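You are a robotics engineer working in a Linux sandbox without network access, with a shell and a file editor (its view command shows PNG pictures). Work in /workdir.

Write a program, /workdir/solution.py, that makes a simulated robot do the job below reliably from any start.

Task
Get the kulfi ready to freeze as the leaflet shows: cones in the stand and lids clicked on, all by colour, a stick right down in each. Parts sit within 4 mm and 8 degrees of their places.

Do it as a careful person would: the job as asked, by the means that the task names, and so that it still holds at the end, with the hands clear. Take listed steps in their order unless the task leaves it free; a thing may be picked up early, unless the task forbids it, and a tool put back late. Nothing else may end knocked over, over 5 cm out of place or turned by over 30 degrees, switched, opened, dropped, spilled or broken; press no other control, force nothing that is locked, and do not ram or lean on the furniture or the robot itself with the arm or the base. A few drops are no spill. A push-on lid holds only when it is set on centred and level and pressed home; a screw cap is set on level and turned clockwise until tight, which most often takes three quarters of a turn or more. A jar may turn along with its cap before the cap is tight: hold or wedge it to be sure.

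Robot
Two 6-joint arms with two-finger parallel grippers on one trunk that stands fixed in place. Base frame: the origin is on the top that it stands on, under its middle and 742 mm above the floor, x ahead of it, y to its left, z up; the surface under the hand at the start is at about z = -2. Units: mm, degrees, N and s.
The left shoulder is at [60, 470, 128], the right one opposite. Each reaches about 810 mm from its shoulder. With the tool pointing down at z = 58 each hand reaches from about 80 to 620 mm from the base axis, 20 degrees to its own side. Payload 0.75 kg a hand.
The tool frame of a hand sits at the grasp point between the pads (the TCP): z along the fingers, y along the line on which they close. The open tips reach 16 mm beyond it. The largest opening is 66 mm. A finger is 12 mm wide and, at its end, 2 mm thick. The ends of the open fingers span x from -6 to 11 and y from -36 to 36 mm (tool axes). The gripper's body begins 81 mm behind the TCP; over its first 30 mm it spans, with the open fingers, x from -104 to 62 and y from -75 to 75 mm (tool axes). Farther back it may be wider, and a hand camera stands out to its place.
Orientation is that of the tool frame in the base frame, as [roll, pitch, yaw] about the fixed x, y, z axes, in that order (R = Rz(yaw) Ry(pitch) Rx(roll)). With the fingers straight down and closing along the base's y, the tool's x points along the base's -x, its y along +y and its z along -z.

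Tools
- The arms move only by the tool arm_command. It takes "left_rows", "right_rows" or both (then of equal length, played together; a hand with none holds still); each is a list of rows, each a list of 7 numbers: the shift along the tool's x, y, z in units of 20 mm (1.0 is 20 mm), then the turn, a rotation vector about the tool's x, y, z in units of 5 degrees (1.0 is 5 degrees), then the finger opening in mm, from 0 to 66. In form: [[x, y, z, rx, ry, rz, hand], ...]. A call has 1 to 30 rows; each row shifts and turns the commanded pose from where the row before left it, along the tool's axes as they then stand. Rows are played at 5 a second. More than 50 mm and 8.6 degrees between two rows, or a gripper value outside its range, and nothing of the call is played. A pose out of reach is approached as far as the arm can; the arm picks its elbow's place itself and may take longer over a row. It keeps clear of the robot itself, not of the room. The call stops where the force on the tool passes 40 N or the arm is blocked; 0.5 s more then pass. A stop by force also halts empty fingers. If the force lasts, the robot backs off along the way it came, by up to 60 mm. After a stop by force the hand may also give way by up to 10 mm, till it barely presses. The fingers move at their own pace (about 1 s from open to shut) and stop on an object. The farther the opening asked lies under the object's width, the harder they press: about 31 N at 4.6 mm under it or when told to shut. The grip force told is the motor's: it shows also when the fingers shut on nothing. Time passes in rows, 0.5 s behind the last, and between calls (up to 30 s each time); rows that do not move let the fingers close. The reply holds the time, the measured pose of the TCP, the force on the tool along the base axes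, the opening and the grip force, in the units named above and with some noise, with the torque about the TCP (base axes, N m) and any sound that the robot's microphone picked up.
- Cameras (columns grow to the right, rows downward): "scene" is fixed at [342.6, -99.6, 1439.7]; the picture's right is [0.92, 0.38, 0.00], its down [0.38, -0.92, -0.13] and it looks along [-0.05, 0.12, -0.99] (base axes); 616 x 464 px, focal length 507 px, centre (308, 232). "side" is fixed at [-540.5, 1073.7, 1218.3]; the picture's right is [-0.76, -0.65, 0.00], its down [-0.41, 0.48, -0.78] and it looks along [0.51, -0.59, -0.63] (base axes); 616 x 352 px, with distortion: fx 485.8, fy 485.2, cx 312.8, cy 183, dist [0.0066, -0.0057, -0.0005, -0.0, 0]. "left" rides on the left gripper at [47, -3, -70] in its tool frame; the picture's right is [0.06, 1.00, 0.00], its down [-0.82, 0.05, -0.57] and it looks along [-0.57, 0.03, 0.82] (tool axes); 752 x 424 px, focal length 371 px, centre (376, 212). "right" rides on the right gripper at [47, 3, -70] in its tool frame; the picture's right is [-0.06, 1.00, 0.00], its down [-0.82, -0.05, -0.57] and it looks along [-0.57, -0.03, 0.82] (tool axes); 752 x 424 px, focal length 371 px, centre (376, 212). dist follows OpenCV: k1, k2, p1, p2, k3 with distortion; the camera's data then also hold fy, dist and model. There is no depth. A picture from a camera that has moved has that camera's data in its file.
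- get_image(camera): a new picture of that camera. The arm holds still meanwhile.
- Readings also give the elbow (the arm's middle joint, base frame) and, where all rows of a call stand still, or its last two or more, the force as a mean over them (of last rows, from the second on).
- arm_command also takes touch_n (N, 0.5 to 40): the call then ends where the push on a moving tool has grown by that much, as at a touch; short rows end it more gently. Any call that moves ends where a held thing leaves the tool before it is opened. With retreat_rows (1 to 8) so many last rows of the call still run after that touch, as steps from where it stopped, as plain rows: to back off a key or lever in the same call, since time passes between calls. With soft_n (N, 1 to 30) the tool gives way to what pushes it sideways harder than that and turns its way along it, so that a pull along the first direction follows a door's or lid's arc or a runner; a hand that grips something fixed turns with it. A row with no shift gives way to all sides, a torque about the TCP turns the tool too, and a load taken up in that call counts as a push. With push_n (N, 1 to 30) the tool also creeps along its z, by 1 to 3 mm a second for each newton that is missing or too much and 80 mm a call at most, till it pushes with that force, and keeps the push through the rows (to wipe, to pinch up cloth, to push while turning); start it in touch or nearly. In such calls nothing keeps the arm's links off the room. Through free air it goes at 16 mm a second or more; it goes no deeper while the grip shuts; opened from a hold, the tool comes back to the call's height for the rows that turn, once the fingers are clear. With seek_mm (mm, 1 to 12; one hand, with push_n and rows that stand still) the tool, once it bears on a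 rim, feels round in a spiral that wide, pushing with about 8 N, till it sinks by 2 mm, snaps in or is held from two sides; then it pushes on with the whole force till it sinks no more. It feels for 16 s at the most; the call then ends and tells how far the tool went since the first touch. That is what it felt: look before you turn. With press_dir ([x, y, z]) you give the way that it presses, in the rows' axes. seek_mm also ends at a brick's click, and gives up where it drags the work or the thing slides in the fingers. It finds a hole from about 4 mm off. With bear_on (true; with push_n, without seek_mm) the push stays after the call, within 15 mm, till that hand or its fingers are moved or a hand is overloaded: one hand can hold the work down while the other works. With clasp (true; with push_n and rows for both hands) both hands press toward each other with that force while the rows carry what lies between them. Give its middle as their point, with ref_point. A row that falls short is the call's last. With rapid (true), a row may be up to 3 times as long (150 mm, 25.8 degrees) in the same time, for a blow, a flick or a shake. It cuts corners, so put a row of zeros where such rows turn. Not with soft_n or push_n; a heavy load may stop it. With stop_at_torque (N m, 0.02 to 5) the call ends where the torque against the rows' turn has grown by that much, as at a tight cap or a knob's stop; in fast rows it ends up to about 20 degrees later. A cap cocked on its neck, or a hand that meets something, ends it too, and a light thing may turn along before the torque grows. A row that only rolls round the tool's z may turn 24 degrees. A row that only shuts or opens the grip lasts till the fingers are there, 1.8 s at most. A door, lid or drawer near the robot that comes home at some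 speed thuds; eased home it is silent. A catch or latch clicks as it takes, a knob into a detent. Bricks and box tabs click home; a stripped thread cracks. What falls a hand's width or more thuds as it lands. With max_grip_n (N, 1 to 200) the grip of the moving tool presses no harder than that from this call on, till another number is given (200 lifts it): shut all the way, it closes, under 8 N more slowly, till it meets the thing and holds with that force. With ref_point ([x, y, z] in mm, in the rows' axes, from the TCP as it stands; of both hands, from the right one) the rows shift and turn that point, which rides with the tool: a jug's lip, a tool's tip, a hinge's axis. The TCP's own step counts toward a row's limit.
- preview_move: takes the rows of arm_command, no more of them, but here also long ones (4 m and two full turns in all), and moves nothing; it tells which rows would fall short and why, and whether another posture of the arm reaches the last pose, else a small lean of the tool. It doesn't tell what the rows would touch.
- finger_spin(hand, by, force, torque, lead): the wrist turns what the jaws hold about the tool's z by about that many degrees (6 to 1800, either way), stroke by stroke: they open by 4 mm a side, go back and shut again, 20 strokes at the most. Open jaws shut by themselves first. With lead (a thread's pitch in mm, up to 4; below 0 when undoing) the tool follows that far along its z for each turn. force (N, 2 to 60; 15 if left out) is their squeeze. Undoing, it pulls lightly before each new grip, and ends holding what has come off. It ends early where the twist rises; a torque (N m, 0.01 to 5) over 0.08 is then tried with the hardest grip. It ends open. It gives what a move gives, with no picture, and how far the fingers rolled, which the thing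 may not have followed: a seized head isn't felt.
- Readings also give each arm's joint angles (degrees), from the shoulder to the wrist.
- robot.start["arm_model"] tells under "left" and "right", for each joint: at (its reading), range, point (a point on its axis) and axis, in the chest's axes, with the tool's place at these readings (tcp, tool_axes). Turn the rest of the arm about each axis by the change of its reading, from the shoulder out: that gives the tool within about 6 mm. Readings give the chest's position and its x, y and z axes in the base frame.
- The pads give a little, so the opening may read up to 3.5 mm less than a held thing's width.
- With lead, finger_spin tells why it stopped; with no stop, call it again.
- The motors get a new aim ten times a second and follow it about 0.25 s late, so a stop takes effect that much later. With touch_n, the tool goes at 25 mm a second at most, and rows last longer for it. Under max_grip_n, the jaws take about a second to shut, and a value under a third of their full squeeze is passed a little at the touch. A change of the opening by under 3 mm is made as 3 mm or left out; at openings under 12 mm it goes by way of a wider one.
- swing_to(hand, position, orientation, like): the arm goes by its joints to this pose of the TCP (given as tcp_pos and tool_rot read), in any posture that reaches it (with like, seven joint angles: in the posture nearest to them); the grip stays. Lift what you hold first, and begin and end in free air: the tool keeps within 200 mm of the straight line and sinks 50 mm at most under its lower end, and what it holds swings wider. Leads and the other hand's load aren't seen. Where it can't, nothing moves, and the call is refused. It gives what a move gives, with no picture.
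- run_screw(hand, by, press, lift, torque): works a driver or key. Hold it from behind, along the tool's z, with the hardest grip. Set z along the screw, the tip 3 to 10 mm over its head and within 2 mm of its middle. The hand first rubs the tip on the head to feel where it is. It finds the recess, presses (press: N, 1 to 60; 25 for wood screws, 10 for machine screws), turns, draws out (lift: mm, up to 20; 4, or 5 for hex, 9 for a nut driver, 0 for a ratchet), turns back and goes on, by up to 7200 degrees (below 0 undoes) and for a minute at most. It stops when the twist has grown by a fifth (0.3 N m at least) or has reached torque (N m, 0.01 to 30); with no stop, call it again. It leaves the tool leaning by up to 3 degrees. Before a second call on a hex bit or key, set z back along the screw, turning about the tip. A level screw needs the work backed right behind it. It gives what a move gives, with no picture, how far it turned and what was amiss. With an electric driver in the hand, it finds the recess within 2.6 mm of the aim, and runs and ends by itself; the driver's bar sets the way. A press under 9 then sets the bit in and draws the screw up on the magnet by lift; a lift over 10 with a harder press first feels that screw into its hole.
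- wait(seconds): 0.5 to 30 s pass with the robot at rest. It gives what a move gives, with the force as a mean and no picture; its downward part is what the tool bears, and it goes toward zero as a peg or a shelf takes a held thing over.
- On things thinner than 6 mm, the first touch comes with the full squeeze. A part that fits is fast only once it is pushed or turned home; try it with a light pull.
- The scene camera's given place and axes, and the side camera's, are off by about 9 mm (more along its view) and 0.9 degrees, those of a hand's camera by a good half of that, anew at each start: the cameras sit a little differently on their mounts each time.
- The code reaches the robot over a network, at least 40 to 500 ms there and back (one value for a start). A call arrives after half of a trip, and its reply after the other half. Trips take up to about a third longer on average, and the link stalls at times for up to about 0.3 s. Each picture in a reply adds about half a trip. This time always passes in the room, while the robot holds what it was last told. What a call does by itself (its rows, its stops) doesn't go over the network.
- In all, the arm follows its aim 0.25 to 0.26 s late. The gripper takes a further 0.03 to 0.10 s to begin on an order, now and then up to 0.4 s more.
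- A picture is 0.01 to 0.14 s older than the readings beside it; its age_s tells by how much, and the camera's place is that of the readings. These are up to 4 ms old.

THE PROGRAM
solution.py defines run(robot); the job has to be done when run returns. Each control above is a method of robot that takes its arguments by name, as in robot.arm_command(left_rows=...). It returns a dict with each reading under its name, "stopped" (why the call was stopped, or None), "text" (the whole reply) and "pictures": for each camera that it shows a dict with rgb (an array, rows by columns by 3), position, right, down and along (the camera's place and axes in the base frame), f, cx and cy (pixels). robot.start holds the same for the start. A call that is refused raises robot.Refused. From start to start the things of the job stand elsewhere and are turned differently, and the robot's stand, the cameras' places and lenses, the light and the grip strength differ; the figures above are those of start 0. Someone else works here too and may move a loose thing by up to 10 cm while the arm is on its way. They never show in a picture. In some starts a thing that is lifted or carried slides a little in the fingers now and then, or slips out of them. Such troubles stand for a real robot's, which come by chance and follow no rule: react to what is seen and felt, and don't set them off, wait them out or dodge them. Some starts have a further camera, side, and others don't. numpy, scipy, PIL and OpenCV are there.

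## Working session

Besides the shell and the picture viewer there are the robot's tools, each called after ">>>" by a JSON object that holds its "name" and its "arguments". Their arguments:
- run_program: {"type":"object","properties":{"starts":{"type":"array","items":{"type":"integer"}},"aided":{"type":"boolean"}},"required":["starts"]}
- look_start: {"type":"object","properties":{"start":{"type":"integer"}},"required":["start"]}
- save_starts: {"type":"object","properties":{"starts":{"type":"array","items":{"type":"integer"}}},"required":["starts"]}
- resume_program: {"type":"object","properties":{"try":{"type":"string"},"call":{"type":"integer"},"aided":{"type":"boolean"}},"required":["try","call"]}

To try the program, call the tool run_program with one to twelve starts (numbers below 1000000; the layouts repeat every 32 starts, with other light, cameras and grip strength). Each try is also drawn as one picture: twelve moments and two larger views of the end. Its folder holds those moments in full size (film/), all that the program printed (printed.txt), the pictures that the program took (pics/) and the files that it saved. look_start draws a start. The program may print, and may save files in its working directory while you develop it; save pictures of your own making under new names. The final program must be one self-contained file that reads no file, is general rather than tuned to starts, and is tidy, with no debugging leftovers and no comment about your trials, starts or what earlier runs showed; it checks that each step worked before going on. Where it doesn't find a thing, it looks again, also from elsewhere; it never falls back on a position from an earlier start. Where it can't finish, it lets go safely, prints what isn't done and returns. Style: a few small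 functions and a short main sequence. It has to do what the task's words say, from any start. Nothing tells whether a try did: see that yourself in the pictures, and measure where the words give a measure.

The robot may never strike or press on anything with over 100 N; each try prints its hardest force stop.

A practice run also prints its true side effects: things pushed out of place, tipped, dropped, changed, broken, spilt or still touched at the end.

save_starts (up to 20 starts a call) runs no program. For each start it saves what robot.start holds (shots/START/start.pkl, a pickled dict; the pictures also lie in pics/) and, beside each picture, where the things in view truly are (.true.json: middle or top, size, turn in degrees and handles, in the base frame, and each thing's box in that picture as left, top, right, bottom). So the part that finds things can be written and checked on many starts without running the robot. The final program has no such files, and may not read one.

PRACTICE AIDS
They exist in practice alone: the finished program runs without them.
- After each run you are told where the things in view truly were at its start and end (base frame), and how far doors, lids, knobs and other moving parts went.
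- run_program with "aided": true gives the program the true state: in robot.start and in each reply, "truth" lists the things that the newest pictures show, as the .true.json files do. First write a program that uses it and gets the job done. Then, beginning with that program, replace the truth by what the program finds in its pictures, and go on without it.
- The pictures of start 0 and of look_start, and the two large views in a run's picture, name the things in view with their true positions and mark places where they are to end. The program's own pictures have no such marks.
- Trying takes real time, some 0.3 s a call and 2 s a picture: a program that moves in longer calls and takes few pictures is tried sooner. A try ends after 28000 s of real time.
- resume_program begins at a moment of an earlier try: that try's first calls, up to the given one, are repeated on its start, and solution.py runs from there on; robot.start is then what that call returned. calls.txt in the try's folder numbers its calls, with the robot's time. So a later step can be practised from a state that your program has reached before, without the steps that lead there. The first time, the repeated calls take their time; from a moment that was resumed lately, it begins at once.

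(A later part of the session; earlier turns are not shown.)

```bash
cd /workdir && cat mk.sh && wc -l src/*.py && cat src/a_geo.py src/c_arm.py
```

```text
#!/bin/bash
# mk.sh [experiment] : development build; mk.sh final : clean build
cd /workdir
if [ "$1" = final ]; then cat src/*.py > solution.py; else cat src/*.py $1 dev/hook.py > solution.py; fi
python -c "import solution" && wc -l solution.py
  137 src/a_geo.py
  236 src/b_vis.py
  293 src/c_arm.py
  430 src/d_job.py
 1096 total
"""Kulfi job: cones into the stand, lids clicked on, a stick down in each, all by colour."""
from contextlib import suppress
from copy import copy
from dataclasses import dataclass, replace
from itertools import combinations, product

import cv2
import numpy as np
from scipy.optimize import linear_sum_assignment
from scipy.spatial.distance import cdist
from scipy.spatial.transform import Rotation

# ---------------------------------------------------------------- geometry (mm, degrees)

X, Y, Z = np.eye(3)
inv = np.linalg.inv


def norm(v):
    return np.linalg.norm(v, axis=-1)


def unit(v):
    return v / np.maximum(norm(v), 1e-9)[..., None]


def shift(p):
    """Pose (or stack of poses) that moves by p."""
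    p = np.asarray(p, float)
    pose = np.tile(np.eye(4), p.shape[:-1] + (1, 1))
    pose[..., :3, 3] = p
    return pose


def turn(axis, angle):
    """Pose (or stack of poses) that turns about axis 0, 1 or 2."""
    a, i, j = np.radians(angle), (axis + 1) % 3, (axis + 2) % 3
    pose = np.tile(np.eye(4), np.shape(a) + (1, 1))
    pose[..., i, i] = pose[..., j, j] = np.cos(a)
    pose[..., j, i], pose[..., i, j] = np.sin(a), -np.sin(a)
    return pose


def to_pose(step):
    """Pose of a shift and a rotation vector."""
    step = np.array(step, float)
    pose = shift(step[..., :3])
    pose[..., :3, :3] = Rotation.from_rotvec(step[..., 3:], degrees=True).as_matrix()
    return pose


def to_step(pose):
    spin = Rotation.from_matrix(pose[..., :3, :3]).as_rotvec(degrees=True)
    return np.concatenate([pose[..., :3, 3], spin], -1)


def apply(pose, points):
    points = np.asarray(points, float)
    if points.ndim == 1:
        return pose[..., :3, :3] @ points + pose[..., :3, 3]
    return points @ np.swapaxes(pose[..., :3, :3], -1, -2) + pose[..., None, :3, 3]


def along(axis, origin):
    """Pose with its z on the axis and its y level."""
    z = unit(axis)
    return shift(origin) @ turn(2, heading(z)) @ turn(1, np.degrees(np.arccos(np.clip(z[..., 2], -1, 1))))


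def heading(v):
    return np.degrees(np.arctan2(v[..., 1], v[..., 0]))


def lean(pose):
    return np.degrees(np.arccos(np.clip(pose[..., 2, 2], -1, 1)))


def grid(*axes):
    return [a.ravel() for a in np.meshgrid(*axes, indexing="ij")]


# ---------------------------------------------------------------- arm model

LOW = np.array([-175, -104, 22, -175, 12, -175.0])
HIGH = np.array([175, 70, 160, 175, 126, 175.0])
UPPER_ARM, CRANK, FOREARM, HAND = 305.85, 11.23, 300.0, 199.75
FRICTION = np.array([0.15, 0.55, 0.39, 0.16, 0.2, 0.18])  # how far short of its command each joint stops
SAG = np.array([0, 0.2, 0.09, 0.6, 0.3, 0])  # degrees for each N m of the arm's weight
STIFFNESS = np.array([43, 265, 227, 78, 37, 10])  # N m for each radian
# Expected size of an arm's errors: camera mount, joint zeros, footing, give under gravity.
ERROR_SIZE = np.r_[6, 6, 6, 0.4, 0.4, 0.4, 2, 1.5, 1.5, 3, 3, 3, 4, 4, 3, 0.4, 0.4, 0.05, 0.3, 0.5, 0.5]


def forward(q):
    """Elbow, wrist and tool poses, seen from the shoulder."""
    q = np.moveaxis(q, -1, 0)
    elbow = turn(2, q[0]) @ turn(1, q[1] + CRANK) @ shift(UPPER_ARM * Z)
    wrist = elbow @ turn(1, q[2] - CRANK) @ shift(FOREARM * Z)
    return elbow, wrist, wrist @ turn(2, q[3]) @ turn(1, q[4]) @ turn(2, q[5]) @ shift(HAND * Z)


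def inverse(tool):
    """Joint angles for tool poses seen from the shoulder; out of reach, the elbow is under its limit."""
    wrist = apply(tool, -HAND * Z)
    cos = np.clip((norm(wrist) ** 2 - UPPER_ARM ** 2 - FOREARM ** 2) / (2 * UPPER_ARM * FOREARM), -1, 1)
    bend = np.arccos(cos)
    upper = np.arctan2(norm(wrist[..., :2]), wrist[..., 2]) - np.arctan2(FOREARM * np.sin(bend), UPPER_ARM + FOREARM * cos)
    m = turn(1, -np.degrees(upper + bend)) @ turn(2, -heading(wrist)) @ tool
    q = [np.radians(heading(wrist)), upper, bend, np.arctan2(m[..., 1, 2], m[..., 0, 2]),
         np.arccos(np.clip(m[..., 2, 2], -1, 1)), np.arctan2(m[..., 2, 1], -m[..., 2, 0])]
    return np.degrees(np.stack(q, -1)) + [0, -CRANK, CRANK, 0, 0, 0]


def load(q):
    """The torque of the arm's weight on each joint."""
    a = np.radians(np.moveaxis(q, -1, 0))
    sin, cos = np.sin(a[1] + a[2]), np.cos(a[1] + a[2])
    elbow = 3.5 * sin + 0.7 * (cos * np.cos(a[3]) * np.sin(a[4]) + sin * np.cos(a[4]))
    return np.stack([0 * sin, elbow + 5.9 * np.sin(a[1] + 0.2), elbow, -0.7 * sin * np.sin(a[3]) * np.sin(a[4]),
                     0.7 * (cos * np.sin(a[4]) + sin * np.cos(a[3]) * np.cos(a[4])), 0 * sin], -1)


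def joint_error(q, errors):
    """How far the links truly stand from the motors' readings."""
    return errors[6:12] + (load(q) - [0, 5, 3.5, 0, 0, 0]) * np.r_[0, errors[17:], 0]


def command(q, ways=0):
    """What to command for the joints to reach these readings, each coming in its way (-1 to 1)."""
    torque = load(q)
    return q + ways * (FRICTION + np.abs(torque) * [0, 0.09, 0, 0, 0, 0]) - SAG * torque


def pressing(q, force):
    """What to add to a command for the tool to press down with that force."""
    levers = (forward(q + np.eye(6) * np.degrees(1e-3))[2] - forward(q)[2])[:, 2, 3]
    return np.degrees(-force * levers / STIFFNESS)


# ---------------------------------------------------------------- keeping clear

BLOCKED = 1000  # the cost of a posture that can't be taken
BODY = np.array([[x, y, -101, 20] for x, y in [(0, -55), (0, -30), (0, 0), (0, 30), (0, 55), (30, 0)]]
                + [[x, y, -100, 22] for x in (-32, -58, -84) for y in (-10, 10)]
                + [[51, 0, -77, 15], [-60, 0, -130, 35], [0, 0, -140, 42], [0, 0, -200, 42]], float)


def hand_balls(opening):
    """Balls (x, y, z, radius) in the tool frame that fill the hand, the fingertips first."""
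    finger = [(3, 1, 13, 3), (3, 3, 5, 4.5), (3, 5, -5, 6), (3, 8, -18, 9), (2, 12, -36, 13), (0, 17, -62, 19)]
    return np.r_[[[a * x, b * (opening / 2 + y), z, r] for x, y, z, r in finger for a in (-1, 1) for b in (-1, 1)], BODY]


def bulk(kind):
    """Radius and height of a part."""
    return np.max(PROFILES[kind][1:], 0)[:2]


def outside(*excess):
    """Signed distance from a box, given how far a point lies beyond each pair of its faces."""
    return norm(np.maximum(np.stack(excess, -1), 0)) + np.minimum(np.max(excess, 0), 0)


class Room:
    """What is known of the work place."""

    def __init__(self):
        self.stand, self.things, self.surveyed = None, [], False
        self.heard, self.random = "", np.random.default_rng(0)  # heard: all replies during the present step

    @property
    def table(self):
        return self.stand.pose[2, 3] - STAND_SIZE[2] if self.stand else 0

    def parts(self, kind, colour=None):
        return [thing for thing in self.things if thing.kind == kind and colour in (None, thing.colour)]

    def parts_gap(self, points, ignore=()):
        gap = np.full(points.shape[:-1], 300.0) if self.surveyed else points[..., 2] - 135
        for thing in self.things:
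            if thing not in ignore:
                local, (radius, height) = apply(inv(thing.pose), points), bulk(thing.kind)
                gap = np.minimum(gap, outside(norm(local[..., :2]) - radius, np.abs(local[..., 2] - height / 2) - height / 2))
        if self.stand and self.stand not in ignore:
            local = apply(shift(STAND_SIZE * Z / 2) @ inv(self.stand.pose), points)
            gap = np.minimum(gap, outside(*np.moveaxis(np.abs(local) - STAND_SIZE / 2, -1, 0)))
        return gap

    def gap(self, balls, ignore):
        """Free space round each ball. The leaflet stands somewhere behind a slope, which therefore counts softly."""
        x, y, z, r = np.moveaxis(balls, -1, 0)
        table = z - self.table + np.where(r > 14, -12, 12)
        pole, wall = np.hypot(x, y) - 50, y + 565
        off_axis = np.hypot(x - 60, np.abs(y) - 470)
        feet = [outside(off_axis - 75, z - 160), outside(off_axis - np.where(r > 14, 124, 111), z - 100),
                outside(x - 150, 372 - np.abs(y), z - 15)]
        leaflet = outside(0.88 * (490 - x) + 0.47 * z, np.abs(y - 30) - 270, z - 290) - r
        hard = np.min([self.parts_gap(balls[..., :3], ignore), table, pole, wall, *feet], 0) - r
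        return np.minimum(hard, np.maximum(leaflet, leaflet / 5 + 12))


# ---------------------------------------------------------------- moving an arm

OPEN = 66.0


class Trouble(Exception):
    """A step went wrong in a way that a fresh look and a new try may mend."""


def tool_steps(q):
    poses = forward(q)[2]
    return to_step(inv(poses[:-1]) @ poses[1:])


def row_lengths(q, pace, spin):
    """How many rows it takes from each posture to the next."""
    steps = tool_steps(q)
    return np.maximum(norm(steps[:, :3]) / pace, norm(steps[:, 3:]) / spin)


def cheapest(cost):
    if cost.min() >= BLOCKED:
        raise Trouble("the arm has no room there")
    return cost.argmin()


class Arm:
    def __init__(self, robot, hand, room):
        self.robot, self.hand, self.room, self.other = robot, hand, room, None
        self.side = 1 if hand == "left" else -1
        self.shoulder = np.array([60, 470 * self.side, 128.0])
        self.errors, self.opening, self.held, self.hold = np.zeros(len(ERROR_SIZE)), OPEN, None, None
        self.mishaps, self.tries = [], 0  # postures in which the present step gave trouble; tries left with the present grip
        self.note(robot.start)
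        self.aim = self.q - [0, 0.8, 0.4, 0, 0, 0]
        picture = robot.start["pictures"][hand]
        camera = shift(picture["position"])
        camera[:3, :3] = np.c_[picture["right"], picture["down"], picture["along"]]
        self.mount = to_pose(to_step(inv(self.tool) @ camera))

    def note(self, reply):
        self.width = reply[self.hand + "_grip_width"]
        roll, pitch, yaw = reply[self.hand + "_tool_rot"]
        self.q = inverse(shift(reply[self.hand + "_tcp_pos"] - self.shoulder) @ turn(2, yaw) @ turn(1, pitch) @ turn(0, roll))
        if self.held:
            self.held.pose = self.tool @ self.hold

    def links(self, q, errors=None):
        """Where elbow, wrist and tool truly are at these joint readings."""
        errors = self.errors if errors is None else errors
        foot = shift(self.shoulder) @ to_pose(np.r_[errors[12:17], 0])
        return [foot @ pose for pose in forward(q + joint_error(q, errors))]

    def joints(self, tool):
        q = inverse(inv(shift(self.shoulder) @ to_pose(np.r_[self.errors[12:17], 0])) @ tool)
        return q - joint_error(q - joint_error(q, self.errors), self.errors)

    @property
    def tool(self):
        return self.links(self.q)[2]

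    @property
    def lens(self):
        return self.mount @ to_pose(self.errors[:6])

    def balls(self, q, opening):
        elbow, wrist, tool = self.links(q)
        hand = hand_balls(opening)
        if self.held:
            radius, height = bulk(self.held.kind)
            size = min(radius, 8)
            spin, z = grid(np.arange(0, 360, 60 if radius > size else 360), np.linspace(size, height - size, int(height / 18) + 1))
            hand = np.r_[hand, np.c_[apply(self.hold, turn(2, spin)[:, :3, 0] * (radius - size) + np.outer(z, Z)), 0 * z + size]]
        forearm = np.linspace(elbow[..., :3, 3], wrist[..., :3, 3], 6, False, axis=-2)
        centres = np.concatenate([apply(tool, hand[:, :3]), forearm, apply(elbow, [[-58, 0, -12]])], -2)
        radii = np.r_[hand[:, 3], 55, 50, 35, 35, 35, 35, 35]
        return np.concatenate([centres, np.broadcast_to(radii[:, None], centres[..., :1].shape)], -1)

    def clearance(self, q, opening=None, ignore=()):
        """Free space round each ball of the arm, and last how far the wrist keeps from the shoulder's axis."""
        balls = self.balls(q, self.width if opening is None else opening)
        gap = self.room.gap(balls, [self.held, *ignore])
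        others = self.other.balls(self.other.q, self.other.width)
        apart = (cdist(balls.reshape(-1, 4)[:, :3], others[:, :3]) - others[:, 3]).min(1).reshape(gap.shape)
        folded = norm(forward(q)[1][..., None, :2, 3]) - 120
        return np.concatenate([np.minimum(gap, apart - balls[..., 3] - 15), folded], -1)

    def cost(self, q, opening=None, ignore=(), berth=7):
        """How awkward postures are: near joint limits, near obstacles, twisted, or like one that failed."""
        margin = np.minimum(q - LOW, HIGH - q).min(-1)
        cost, able = np.full(len(q), 3.0 * BLOCKED), margin > 0
        if able.any():
            gap = self.clearance(q[able], opening, ignore).min(-1)
            cost[able] = (BLOCKED * (gap < berth - 7) + 17 * berth * np.exp(-np.maximum(gap, -10) / berth)
                          + 20 * np.exp(-margin[able] / 8) + np.abs(q[able, 3]) / 8)
        return cost + sum(40 * np.exp(-norm(q - mishap) / 30) for mishap in self.mishaps)

    def send(self, aims, **options):
        """Command these joint angles one after the other, in rows that are short enough."""
        aims = np.r_[[self.aim], aims]
        counts = row_lengths(aims, 40, 7).astype(int) + 1
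        aims = np.concatenate([*(np.linspace(a, b, n, False) for a, b, n in zip(aims, aims[1:], counts)), aims[-1:]])
        rows = np.c_[tool_steps(aims) / [20, 20, 20, 5, 5, 5], np.full(len(aims) - 1, self.opening)]
        for first in range(0, len(rows), 30):
            reply = self.robot.arm_command(**{self.hand + "_rows": rows[first:first + 30].round(5).tolist()}, **options)
            self.note(reply)
            self.aim = aims[:first + 31][-1]
            self.room.heard += reply["text"]
            if reply["stopped"] or "out of reach" in reply["text"]:
                self.aim = self.q.copy()
                raise Trouble(f"the {self.hand} arm fell short: {reply['stopped'] or 'out of reach'}")

    def play(self, path, push=None):
        """Follow joint readings. With a push (N, downward) the tool may touch; without, its miss corrects the aim."""
        path = np.r_[[self.q], path]
        ways = np.clip(np.diff(path, axis=0) / 0.06, -1, 1)
        aims = command(path, np.r_[0.6 * ways[:1], ways]) + np.linspace(0, pressing(path[-1], push or 0), len(path))
        self.send(np.r_[aims, aims[-1:]])
        if push is None:
            miss = self.q - path[-1]
            self.aim = self.aim + miss - 0.65 * np.clip(miss, -0.7, 0.7)

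    def grip(self, opening, **options):
        self.opening = opening
        self.send([self.aim] * 2, **options)

    def slide(self, tool, pace=10, push=None):
        """Move the tool straight to a pose."""
        step = to_step(inv(self.tool) @ tool)
        count = int(max(norm(step[:3]) / pace, norm(step[3:]) / 4, (push or 0) / 6)) + 1
        path = self.joints(self.tool @ to_pose(np.outer(np.arange(1, count + 1) / count, step)))
        self.play(np.clip(np.unwrap(np.r_[[self.q], path], period=360, axis=0)[1:], LOW - 4, HIGH + 2), push)

    def route(self, goal):
        """A short, clear way through joint space."""
        random, share = self.room.random, np.linspace(0, 1, 41)[:, None]
        best = -np.inf, None
        for spread in (0, 3, 6, 10, 15, 20, 30):
            count = 16 if spread else 1
            bends = random.normal([0, -1, -0.3, 0, 1, 0], [0.4, 0.6, 0.8, 0.5, 0.8, 0.8], (2, count, 1, 6)) * spread
            paths = (self.q + share * (goal - self.q) + bends[0] * np.minimum(share / 0.15, (1 - share) / 0.85)
                     + bends[1] * np.minimum(share / 0.85, (1 - share) / 0.15))
            paths = np.clip(paths, np.minimum(LOW, self.q), np.maximum(HIGH, self.q))
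            gap, places = self.clearance(paths), forward(paths)[2][..., None, :3, 3]
            need = np.minimum(*(gap[:, [end]] - 3 + 0.15 * norm(places - places[:, [end]]) for end in (0, -1)))
            spare = np.minimum((gap - np.minimum(need, 25)).min((1, 2)), 0) - norm(np.diff(places, axis=1)).sum((1, 2)) / 1e4
            best = max(best, (spare.max(), paths[spare.argmax()]), key=lambda entry: entry[0])
            if best[0] > -1:
                break
        if best[0] < -20:
            raise Trouble(f"the {self.hand} arm finds no clear way")
        return best[1]

    def travel(self, goal):
        path = self.route(goal)
        care = np.clip(45 / (self.clearance(path)[1:, :-1].min(1).clip(0) + 15), 1, 2)
        rows = np.r_[0, np.cumsum(care * row_lengths(path, 28, 6))]
        marks = np.linspace(0, rows[-1], int(rows[-1]) + 2)[1:]
        marks = np.r_[marks[0] / 3, marks[:-1], rows[-1] - marks[0] / 3, rows[-1]]
        self.play(np.transpose([np.interp(marks, rows, joint) for joint in path.T]))

    def park(self):
        rest = np.array([-10 * self.side, -12, 75, 0, 90, 0])
        if norm(self.q - rest) > 5:
            self.travel(rest)

    def look(self, zoom=1):
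        reply = self.robot.get_image(camera=self.hand)
        self.room.heard += reply["text"]
        return View(reply["pictures"][self.hand], self.tool @ self.lens, [(arm.tool, arm.width) for arm in (self, self.other)], zoom)

    def viewpoints(self, target, distance, way, slant, roll):
        """Postures that show the target above the fingers, from that compass way, slant and roll."""
        eye = shift(target) @ turn(2, way) @ turn(1, slant) @ shift(np.multiply.outer(distance, Z))
        return self.joints(eye @ turn(2, roll) @ turn(0, 180) @ turn(1, 22) @ shift(-self.lens[:3, 3]))

    def go_best(self, q, cost, berth=7):
        self.travel(q[cheapest(cost + self.cost(q, berth=berth) + norm(q - self.q) / 20)])

    def look_at(self, target, distance, slant=30):
        """A view of the target from about that slant."""
        ways, slants, rolls = grid(np.arange(0, 360, 15), slant + np.array([-12, 0, 12]), np.arange(-180, 180, 30))
        self.go_best(self.viewpoints(target, distance, ways, slants, rolls), np.abs(slants - slant) / 2 + np.abs(rolls) / 15)
        return self.look()


# ---------------------------------------------------------------- learning the arms' errors

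def spot_stand(arm):
    for x, y in [(330, -40), (330, 60), (330, -140), (240, -40), (420, -40), (330, 0)]:
        stand = find_stand(arm.look_at([x, y, 50], 340), np.array([x, y, 50.0]), 130)
        if stand:
            return replace(stand, pose=shift(stand.middle) @ turn(2, heading(stand.pose[:3, 0])))
    raise Trouble("the stand isn't to be seen")


def circle_stand(arm):
    """Look at the stand from all round; gives the joint readings and the stand's poses as the camera saw them."""
    random, sightings, centre = arm.room.random, [], arm.room.stand.middle
    arm.other.park()
    for twist in np.linspace(-165, 165, 14):
        q = arm.viewpoints(centre, *random.uniform([200, 0, 10, 0], [330, 360, 62, 360], (400, 4)).T)
        alike = sum(25 * np.exp(-norm(q[:, :5] - old[:5]) / 25) for old, _ in sightings)
        arm.go_best(q, np.abs(q[:, 5] - twist) + alike - np.abs(q[:, 3]) / 7)
        view = arm.look()
        seen = find_stand(view, centre, 70)
        if seen:
            sightings.append((arm.q, inv(view.camera) @ seen.pose))
    if len(sightings) < 8:
        raise Trouble("the stand was seen too seldom")
    return [*map(np.array, zip(*sightings))]


def calibrate(arm):
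    """Learn where the hands, their cameras and the stand truly are, by making all sightings of the stand agree."""
    room, arms = arm.room, (arm, arm.other)
    arm.other.park()
    room.stand = spot_stand(arm)
    sightings = [circle_stand(arm) for arm in arms]

    def misses(x):
        return np.concatenate([to_step(inv(room.stand.pose @ to_pose(x[:6])) @ arm.links(q, errors)[2] @ arm.mount @ to_pose(errors[:6]) @ seen)
                               for arm, errors, (q, seen) in zip(arms, x[6:].reshape(2, -1), sightings)])

    x = solve(lambda x: (misses(x) / [0.5, 0.5, 0.5, 0.25, 0.25, 0.12]).ravel(), np.r_[40, 40, 20, 0, 0, 8, ERROR_SIZE, ERROR_SIZE], 15)
    if np.mean(norm(misses(x)[:, :3]) < 2.5) < 0.85:
        raise Trouble("the sightings of the stand don't agree")
    room.stand.pose, (arm.errors, arm.other.errors) = room.stand.pose @ to_pose(x[:6]), x[6:].reshape(2, -1)
    room.things = [Thing("ring", colour, room.stand.pose @ shift(hole), done=True) for colour, hole in HOLES.items()]
```

```bash
cd /workdir && sed -n 1,480p src/d_job.py
```

```text
# ---------------------------------------------------------------- finding the parts

BOARD, SLEEVE = 10, 32  # how thick tray and board are, and how deep the sticks stand in their sleeves
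LIES = {  # the leans at which a loose part may lie, each with the step in which to try its heading
    "cone": {0: 360, 20: 60, 84: 12},
    "lid": {0: 360, 18: 60},
    "stick": {90: 8},
}
STEADY = {"cone": [0, 84], "lid": [0], "stick": [90]}  # those of them at which it needs no prop


def resting(kind, tilt, spin):
    """Poses of a part that touches a level top at the origin."""
    poses = turn(2, spin) @ turn(1, tilt)
    poses[:, 2, 3] = -apply(poses, Thing(kind, None, np.eye(4)).surface)[..., 2].min(1)
    return poses


def rests(room, kind):
    """A part in each way in which it may be found: on table, tray or board, and after a fall also on the stand."""
    sleeved = [Thing(kind, None, shift((room.table + BOARD) * Z), sunk=SLEEVE)] if kind == "stick" else []
    levels = [0, BOARD, STAND_SIZE[2]] if room.surveyed else [] if sleeved else [0, BOARD]
    return sleeved + [Thing(kind, None, shift((room.table + level) * Z) @ pose) for level in levels
                      for tilt, step in LIES[kind].items() for pose in resting(kind, tilt, np.arange(0, 360, step))]


def take_over(arm, point):
    """The arm nearer to the point, with the other one out of its way."""
    arm = min(arm, arm.other, key=lambda arm: norm(arm.shoulder - point))
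    arm.other.park()
    return arm


def scan(arm, centre, half):
    """Views that between them show every spot within half of the centre."""
    ticks, random = np.linspace(-half, half, 11), arm.room.random
    spots = centre + np.c_[*grid(ticks, ticks, 40)]
    q = arm.viewpoints(random.choice(spots, 2000), *random.uniform([300, 0, 5, -90], [380, 360, 40, 90], (2000, 4)).T)
    x, y, z = np.moveaxis(apply(inv(arm.links(q)[2] @ arm.lens), spots), -1, 0)
    over_fingers = y < np.where(np.abs(x) < 0.25 * z, 0.2, -0.2) * z
    shown = over_fingers & (y > -0.5 * z) & (np.abs(x) < 0.9 * z) & (x * x + y * y + z * z < 500 ** 2)
    cost, worth, views = arm.cost(q, berth=14), np.ones(len(spots)), []
    for _ in range(half // 30):
        best = cheapest(cost + norm(q - arm.q) / 20 - 100 * np.log(shown @ worth + 0.1))
        arm.travel(q[best])
        views.append(arm.look())
        worth[shown[best]] /= 4
    return views


def name_colours(sighted, colours):
    """Give each colour to the thing that suits it best; of the two alike in hue, orange is brighter and stronger."""
    costs = np.zeros((len(sighted), len(colours)))
    for (i, (thing, (light, strength, hue))), (k, colour) in product(enumerate(sighted), enumerate(colours)):
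        off = {name: abs((hue - (WOOD_HUE if thing.kind == "stick" else HUES[name]) + 180) % 360 - 180) for name in HUES}
        vivid = (light + strength) * ((colour == "orange") - (colour == "brown")) * (thing.kind != "stick")
        suits = off[colour] < min(60, min(off.values()) + 15)
        costs[i, k] = off[colour] / 4 - vivid / 30 - 15 * thing.support if suits else BLOCKED
    return [replace(sighted[i][0], colour=colours[k]) for i, k in zip(*linear_sum_assignment(costs)) if costs[i, k] < BLOCKED]


def survey(arm, kind, colours, areas):
    """Look over one area after the other till parts of a kind are found for these colours; gives those found."""
    room, sighted, named = arm.room, [], []
    known = [thing for thing in room.things if thing.colour not in colours]

    def new(thing, support):
        apart = all(norm(thing.middle - other.middle) > 25 for other in known)
        return apart and thing.support > support and thing.surface[:, 2].min() > room.table - 9

    for centre, half in areas:
        arm = take_over(arm, centre)
        views = scan(arm, centre, half)
        for rough in search(rests(room, kind), views, centre, half)[:12]:
            if new(rough, 0.35 if len(named) < len(colours) else 0.55):
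                view = arm.look_at(rough.middle, 260, 35)
                for thing in search([rough], [view], rough.middle, 12, LEVEL)[:1]:
                    if new(thing, 0.48):
                        known.append(thing)
                        sighted.append((thing, shade(thing, [view, *views])))
                        named = name_colours(sighted, colours)
        if len(named) == len(colours):
            break
    return named


def halves(side):
    """The halves of the table, that side first and last."""
    return [(np.array([330, 270 * y, 0]), 270) for y in (side, -side, side)]


def find_parts(arm, kind):
    arm.room.things += survey(arm, kind, [*HUES], halves(1 if kind == "cone" else -1))


def sight_cost(arm, ways, point, ignore):
    """How much stands in each of these lines of sight from the point."""
    rays = point + ways[:, None] * np.arange(35, 190, 8)[:, None]
    others = arm.other.balls(arm.other.q, arm.other.width)
    free = (cdist(rays.reshape(-1, 3), others[:, :3]) - others[:, 3]).min(1).reshape(rays.shape[:2])
    return 40 * np.exp(-free.min(1).clip(-10) / 10) + 25 * np.exp(-arm.room.parts_gap(rays, ignore).min(1).clip(-10) / 8)


def watch(arm, point, ignore, slant):
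    """Two views of the point from about that slant, about a right angle apart."""
    ways, slants, rolls = grid(np.arange(0, 360, 10), [30, 40, 48, 56, 64], np.arange(-180, 180, 30))
    q, views, arm.opening = arm.viewpoints(point, 235, ways, slants, rolls), [], OPEN
    sight = sight_cost(arm, apply(turn(2, ways[::12]) @ turn(1, slants[::12]), Z), point, ignore)
    cost = (arm.cost(q, OPEN, berth=14) + np.repeat(sight, 12) + np.abs(slants - slant) / 2).reshape(36, -1)
    best = (np.argsort(cost, 1)[:, :8] + cost.shape[1] * np.arange(36)[:, None]).ravel()
    q, ways, cost = q[best], ways[best], cost.ravel()[best]
    pairs = cost + (cost + norm(q - arm.q) / 30)[:, None] + cdist(q, q) / 15 + 100 * np.cos(np.radians(ways - ways[:, None])) ** 2
    for i in divmod(cheapest(pairs), len(q)):
        arm.travel(q[i])
        views.append(arm.look())
    return views


def measure(room, thing, views, freedom, guesses=(), reach=12, least=0.42):
    """Set the thing to where the views show it, within reach of where it was or of one of the guesses."""
    views = [view.past(room.things, thing) for view in views]
    guesses = [replace(thing, pose=shift(rise * freedom[2] * Z) @ pose)
               for pose in [thing.pose, *guesses] for rise in np.linspace(-1.6, 1.6, 5)]
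    found = search(guesses, views, thing.middle, reach, freedom)
    if not found or found[0].support < least:
        raise Trouble(f"the {thing.colour} {thing.kind} isn't where it should be")
    thing.pose, thing.support = found[0].pose, found[0].support


def measure_hold(arm, views):
    """See how the held thing lies in the hand; it may have slid, and swung between the pads."""
    swung = arm.tool @ shift(PAD * Z) @ turn(1, np.arange(-30, 31, 3)) @ shift(-PAD * Z) @ arm.hold
    measure(arm.room, arm.held, views, np.array([5, 5, 5, 0.7, 5, 0]), swung, least=0.55)
    arm.hold = inv(arm.tool) @ arm.held.pose


def locate(arm, thing):
    """Look closely at the thing; if it has gone, search for it before giving in."""
    room, arm = arm.room, take_over(arm, thing.middle)
    views = watch(arm, thing.middle, [thing], 45)
    try:
        measure(room, thing, views, LOOSE, [shift(thing.middle - MIDDLE[thing.kind] * Z)] if thing.upright else ())
    except Trouble:
        for found in survey(arm, thing.kind, [thing.colour], [(thing.middle * [1, 1, 0], 150), *halves(arm.side)]):
            thing.pose, thing.sunk = found.pose, found.sunk
        raise


# ---------------------------------------------------------------- taking a part

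PAD, TIP = 8, 16  # the middle of the grip and the fingertips lie so far beyond the TCP
GRIP_AT = {"cone": 72, "lid": 11.5, "stick": 120}  # height of the grip on the part
GAPE = {"cone": 62, "lid": 66, "stick": 30}
SQUEEZE = {"cone": 200, "lid": 10, "stick": 200}
TILT = {"cone": -12, "lid": 12, "stick": -12}  # the hand's lean at which its camera sees the part best
BASE = {"cone": "ring", "lid": "cone", "stick": "lid"}  # what each part is set in or on
STROKE = {"cone": 46.5, "lid": 12, "stick": 91}  # how far its foot goes down from the mouth of that base
HOVER, STEEPEST = 25, 58  # how high a part waits over the mouth, and how far the hand that sets it may lean
TILTS, SPINS = np.arange(-180, 180, 5), np.arange(0, 360, 15)


def base_of(room, thing):
    return room.parts(BASE[thing.kind], thing.colour)[0]


def mouth_of(base):
    return apply(base.pose, bulk(base.kind)[1] * Z)


def mates_of(room, thing):
    """The thing and all that it is to stand in."""
    return [other for other in room.things if other is thing or other.done and other.colour == thing.colour]


def holds(height, tilt, spin):
    """Tool poses in the frame of a part that is gripped at that height."""
    return shift(np.multiply.outer(height, Z)) @ turn(2, spin) @ turn(1, 180 + tilt) @ shift(-PAD * Z)


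def lowest_tip(tools):
    """The lowest point of the line midway between the fingertips."""
    return apply(tools, TIP * Z) - 6 * tools[..., :3, 0] * np.sign(tools[..., 2:3, 0].round(3))


def setting_cost(arm, thing, tools):
    """How awkward it is to set the thing in its place, from these tool poses with its foot at the mouth."""
    bare = copy(arm)
    bare.held = None
    low, high = (arm.joints(shift(height * Z) @ tools) for height in (-STROKE[thing.kind], HOVER))
    strained = np.maximum(60 - high[:, 2], 0) + BLOCKED * (180 - lean(tools) > STEEPEST)
    return strained + sum(bare.cost(q, GAPE[thing.kind] - 8, mates_of(arm.room, thing)) for q in (low, high))


def grips(arm, thing):
    """Ways to hold the thing, and how awkward each will be later; a lying cone is held so that it can be stood up."""
    if thing.kind == "cone" and not thing.upright:
        down, tilt, spin = grid([0, 30, 55], TILTS, SPINS)
        return holds(GRIP_AT["cone"] - down, tilt, spin), np.abs(tilt).clip(35, 65) + 120 * (np.abs(tilt) > STEEPEST) + 5 * down
    tilt, spin = grid(TILTS, SPINS)
    tools = holds(GRIP_AT[thing.kind], tilt, spin)
    later = setting_cost(arm, thing, shift(mouth_of(base_of(arm.room, thing))) @ tools).reshape(len(TILTS), -1).min(1)
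    return tools, np.repeat(later.clip(0, 300), len(SPINS)) + 0.8 * np.abs(tilt - TILT[thing.kind])


def choose_grasp(arm, thing, lift):
    """The tool pose in which the thing is best taken, the fingertips at most just touching what it lies on."""
    tools, cost = grips(arm, thing)
    takes = along(thing.pose[:3, 2], thing.pose[:3, 3]) @ tools
    takes[:, 2, 3] += np.maximum(thing.surface[:, 2].min() - 2 - lowest_tip(takes)[:, 2], 0)
    stages = takes, takes @ shift(-60 * Z), shift(lift * Z) @ takes
    cost = cost + sum(arm.cost(arm.joints(poses), GAPE[thing.kind], [thing]) for poses in stages)
    failed_at = sum(np.exp(-norm((takes - arm.links(q)[2])[:, :3, 3]) / 20) for q in arm.mishaps[-3:])
    return takes[cheapest(cost + 300 * takes[:, 2, 1] ** 2 + 150 * failed_at)]


def gripping(arm, thing):
    """Whether the fingers stand as far apart as the thing is thick where they are."""
    height = apply(inv(thing.pose) @ arm.tool, PAD * Z)[2]
    radius = np.interp(height, [0, 70], [12.4, 20.1]) if thing.kind == "cone" else bulk(thing.kind)[0]
    return abs(arm.width + 1.5 - 2 * radius) < (2.5 if thing.kind == "stick" else 5.5)


def pick(arm, thing):
    lift, spot = max(50, thing.sunk + 18) if thing.upright else 70, GRIP_AT[thing.kind] * Z
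    take, before = choose_grasp(arm, thing, lift), apply(thing.pose, spot)
    arm.travel(arm.joints(take @ shift(-60 * Z)))
    measure(arm.room, thing, [arm.look()], LEVEL, reach=3, least=0.33)
    take, arm.opening = shift(apply(thing.pose, spot) - before) @ take, GAPE[thing.kind]
    for back in (36, 20):
        arm.slide(take @ shift(-back * Z))
    arm.slide(take, 7, push=0)
    arm.grip(0, max_grip_n=SQUEEZE[thing.kind])
    if not gripping(arm, thing):
        raise Trouble("the grip missed it")
    hold = inv(take) @ thing.pose
    arm.held, arm.hold, thing.sunk = thing, hold @ turn(2, heading(hold[1, :3]) - 90), 0
    arm.tries = 0 if thing.kind == "cone" and not thing.upright else 4
    arm.slide(shift(lift * Z) @ arm.tool)


# ---------------------------------------------------------------- setting a part in its place

LID_TOP, PRESS_GAPE = 15.7, 26


def peek(arm, over, mouth):
    """Two views of a mouth, past either side of the held part."""
    aside, ahead, lift = grid([-0.55, -0.47, -0.4, 0.4, 0.47, 0.55], [0.2, 0.27, 0.34], [55, 75])
    tools, rays, views = shift(np.outer(lift, Z)) @ over, np.c_[-ahead, aside, np.ones(len(aside))] @ over[:3, :3].T, []
    eyes = apply(tools, arm.lens[:3, 3]) - mouth
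    q = arm.joints(shift(rays * eyes[:, 2:] / np.minimum(rays[:, 2:], -0.3) - eyes) @ tools)
    for side in (-0.47, 0.47):
        arm.go_best(q, 100 * np.abs(aside - side) + 50 * np.abs(ahead - 0.27) + lift / 5)
        views.append(arm.look())
    return views


def line_up(arm, thing, goal):
    """Bring the held thing over its base and measure both; gives the corrected tool pose for its foot at the mouth."""
    room, base, stick = arm.room, base_of(arm.room, thing), thing.kind == "stick"
    if not stick:
        measure(room, base, peek(arm, goal, mouth_of(base)), LEVEL)
    arm.travel(arm.joints(shift(HOVER * Z) @ goal))
    views = watch(arm.other, mouth_of(base) + 15 * Z, [thing, base], 56) if stick else [arm.look(0.5)]
    if stick:
        measure(room, base, views, LOOSE)
    measure_hold(arm, views)
    goals = shift(mouth_of(base)) @ turn(2, np.arange(0, 360, 0.5)) @ inv(arm.hold)
    turns = norm(to_step(inv(arm.tool) @ goals)[:, 3:])
    if turns.min() > 12 or setting_cost(arm, thing, goals[[turns.argmin()]]) >= BLOCKED:
        raise Trouble("it has shifted in the hand")
    return goals[turns.argmin()]


def enter(arm, thing, goal):
    """Centre the held thing just over the mouth, then lower it for as long as it follows."""
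    for height in (20, 12, 6, 3, *[2] * 6):
        arm.slide(shift(height * Z) @ goal, 5)
        if height < 4 and norm((thing.pose - goal @ arm.hold)[:2, 3]) < 0.6:
            break
    stroke = STROKE[thing.kind]
    for depth in [6, stroke] if thing.kind == "lid" else [10, 25, stroke - 8, stroke + 0.5]:
        arm.slide(shift(-depth * Z) @ goal, 9, push=0)
        if (thing.pose - goal @ arm.hold)[2, 3] > 4.5 - depth:
            raise Trouble("it is caught on its way in")


def let_go(arm):
    arm.grip(GAPE[arm.held.kind] - 8, max_grip_n=200)
    arm.held = None
    arm.slide(arm.tool @ shift(-60 * Z))


def set_aside(arm):
    """Put the held thing on a free spot near the robot: upright if the grip allows, else with its top to the robot."""
    room, thing, (tilt, spin) = arm.room, arm.held, grid(np.arange(-90, 91, 6), SPINS)
    poses, spots = resting(thing.kind, tilt, spin), np.c_[*grid([65, 100], arm.side * np.arange(120, 281, 40), room.table - 1)]
    unsteady = np.abs(np.abs(tilt)[:, None] - STEADY[thing.kind]).min(1)
    crowded = 200 * np.exp(-room.parts_gap(spots, [thing]) / 30)
    cost = np.add.outer(crowded, np.abs(tilt) * (2 + poses[:, 0, 2]) + 10 * unsteady).ravel()
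    poses[:, :2, 3] -= poses[:, :2, 2] * bulk(thing.kind)[1] / 4
    tools = (shift(spots)[:, None] @ poses @ inv(arm.hold)).reshape(-1, 4, 4)
    above = arm.joints(shift(40 * Z) @ tools)
    cost += sum(arm.cost(q, GAPE[thing.kind]) for q in (arm.joints(tools), above)) + norm(above - arm.q) / 20
    best = cheapest(cost + 300 * (180 - lean(tools) > STEEPEST))
    arm.travel(above[best])
    arm.slide(shift(10 * Z) @ tools[best])
    arm.slide(tools[best], 4, push=0)
    let_go(arm)


def put(arm, thing):
    """Set the held thing in its place, or aside for a new grip if this one won't do."""
    arm.other.park()
    goals = shift(mouth_of(base_of(arm.room, thing))) @ turn(2, np.arange(0, 360, 5)) @ inv(arm.hold)
    cost = setting_cost(arm, thing, goals) + norm(arm.joints(goals) - arm.q) / 40
    if cost.min() >= BLOCKED or not arm.tries:
        return set_aside(arm)
    arm.tries -= 1
    enter(arm, thing, line_up(arm, thing, goals[cost.argmin()]))
    thing.sunk = 0 if thing.kind == "lid" else STROKE[thing.kind] + 2
    let_go(arm)


def clicked(room, thing):
    return thing.kind == "lid" and "snap" in room.heard


def click_on(arm, lid):
    """Press the lid with the fingertips on either side of its boss, harder and harder till it clicks."""
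    room, (tilt, spin) = arm.room, grid(np.arange(-24, 25, 4), SPINS)
    tools = holds(0, tilt, spin)
    tools = shift(apply(lid.pose, LID_TOP * Z) - lowest_tip(tools)) @ tools
    low, high = arm.joints(tools), arm.joints(shift(30 * Z) @ tools)
    cost = sum(arm.cost(q, PRESS_GAPE, mates_of(room, lid)) for q in (low, high)) + np.maximum(60 - high[:, 2], 0)
    best, arm.opening = cheapest(cost + np.abs(tilt)), PRESS_GAPE
    arm.travel(high[best])
    for height in (18, 10, 5):
        arm.slide(shift(height * Z) @ tools[best], 5)
    for force in (0, 12, 20, 28, 34, 40, 46):
        if not clicked(room, lid):
            arm.slide(shift(-2 * Z) @ tools[best], push=force)
    arm.slide(shift(-2 * Z) @ tools[best], push=0)
    arm.slide(shift(40 * Z) @ tools[best])
    if not clicked(room, lid):
        raise Trouble("it doesn't click")


def in_place(arm, thing):
    """Look whether the thing sits in its place; a lid that has clicked does."""
    if clicked(arm.room, thing):
        return True
    locate(arm, thing)
    off = thing.pose[:3, 3] + STROKE[thing.kind] * Z - mouth_of(base_of(arm.room, thing))
    return norm(off[:2]) < 9 and abs(off[2]) < 5 and lean(thing.pose) < (6 if thing.kind == "lid" else 3.5)


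def fit_part(arm, thing):
    """Take the thing, unless a hand has it already, set it in its place, and see that it sits there."""
    if not (arm.held or arm.other.held or in_place(arm, thing)):
        pick(take_over(arm, thing.middle), thing)
    if arm.held or arm.other.held:
        put(arm if arm.held else arm.other, thing)
        if not in_place(arm, thing):
            raise Trouble("it isn't in its place yet")
    if thing.kind == "lid" and not clicked(arm.room, thing):
        click_on(take_over(arm, thing.middle), thing)
    thing.done = True


# ---------------------------------------------------------------- the job

def back_off(arm):
    """After trouble: keep hold only of a part that is still loose in the hand, and rise into free air."""
    arm.grip(arm.opening, max_grip_n=SQUEEZE[arm.held.kind] if arm.held else 200)
    if not arm.held or not gripping(arm, arm.held) or clicked(arm.room, arm.held):
        arm.held = None
        arm.grip(max(arm.opening, min(arm.width + 20, OPEN)), max_grip_n=200)
    lifts = np.arange(0, 131, 10)
    tools = shift(np.outer(lifts, Z)) @ arm.tool
    arm.slide(tools[(arm.cost(arm.joints(tools)) + lifts / 4).argmin()])


def persist(step, arm, *what):
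    """Try a step till it works, backing off after each trouble; tells whether it worked."""
    arm.mishaps, arm.other.mishaps, arm.room.heard = [], [], ""
    for _ in range(12):
        try:
            step(arm, *what)
            return True
        except (Trouble, arm.robot.Refused) as trouble:
            print(f"{step.__name__}: {trouble}")
        for each in (arm, arm.other):
            each.mishaps = [*each.mishaps[-3:], each.q]
            with suppress(Trouble, arm.robot.Refused):
                back_off(each)
    return False


def clear_hands(left):
    for arm in (left, left.other):
        if arm.held:
            set_aside(arm)
        arm.park()


def assemble(left):
    room = left.room
    for kind in BASE:
        persist(find_parts, left, kind)
    room.surveyed = True
    for kind in BASE:
        far_first = 1 if kind == "cone" else -1
        for base in sorted(room.parts(BASE[kind]), key=lambda base: far_first * base.middle[1]):
            for thing in room.parts(kind, base.colour):
                if base.done and not persist(fit_part, left, thing) and not persist(clear_hands, left):
                    return


def run(robot):
    room = Room()
    left, right = Arm(robot, "left", room), Arm(robot, "right", room)
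    left.other, right.other = right, left
    if persist(calibrate, left):
        assemble(left)
    persist(clear_hands, left)
    undone = [f"{colour} {kind}" for kind in BASE for colour in HUES if not any(thing.done for thing in room.parts(kind, colour))]
    print("Not done: " + ", ".join(undone) if undone else "The kulfi is ready to freeze.")
```

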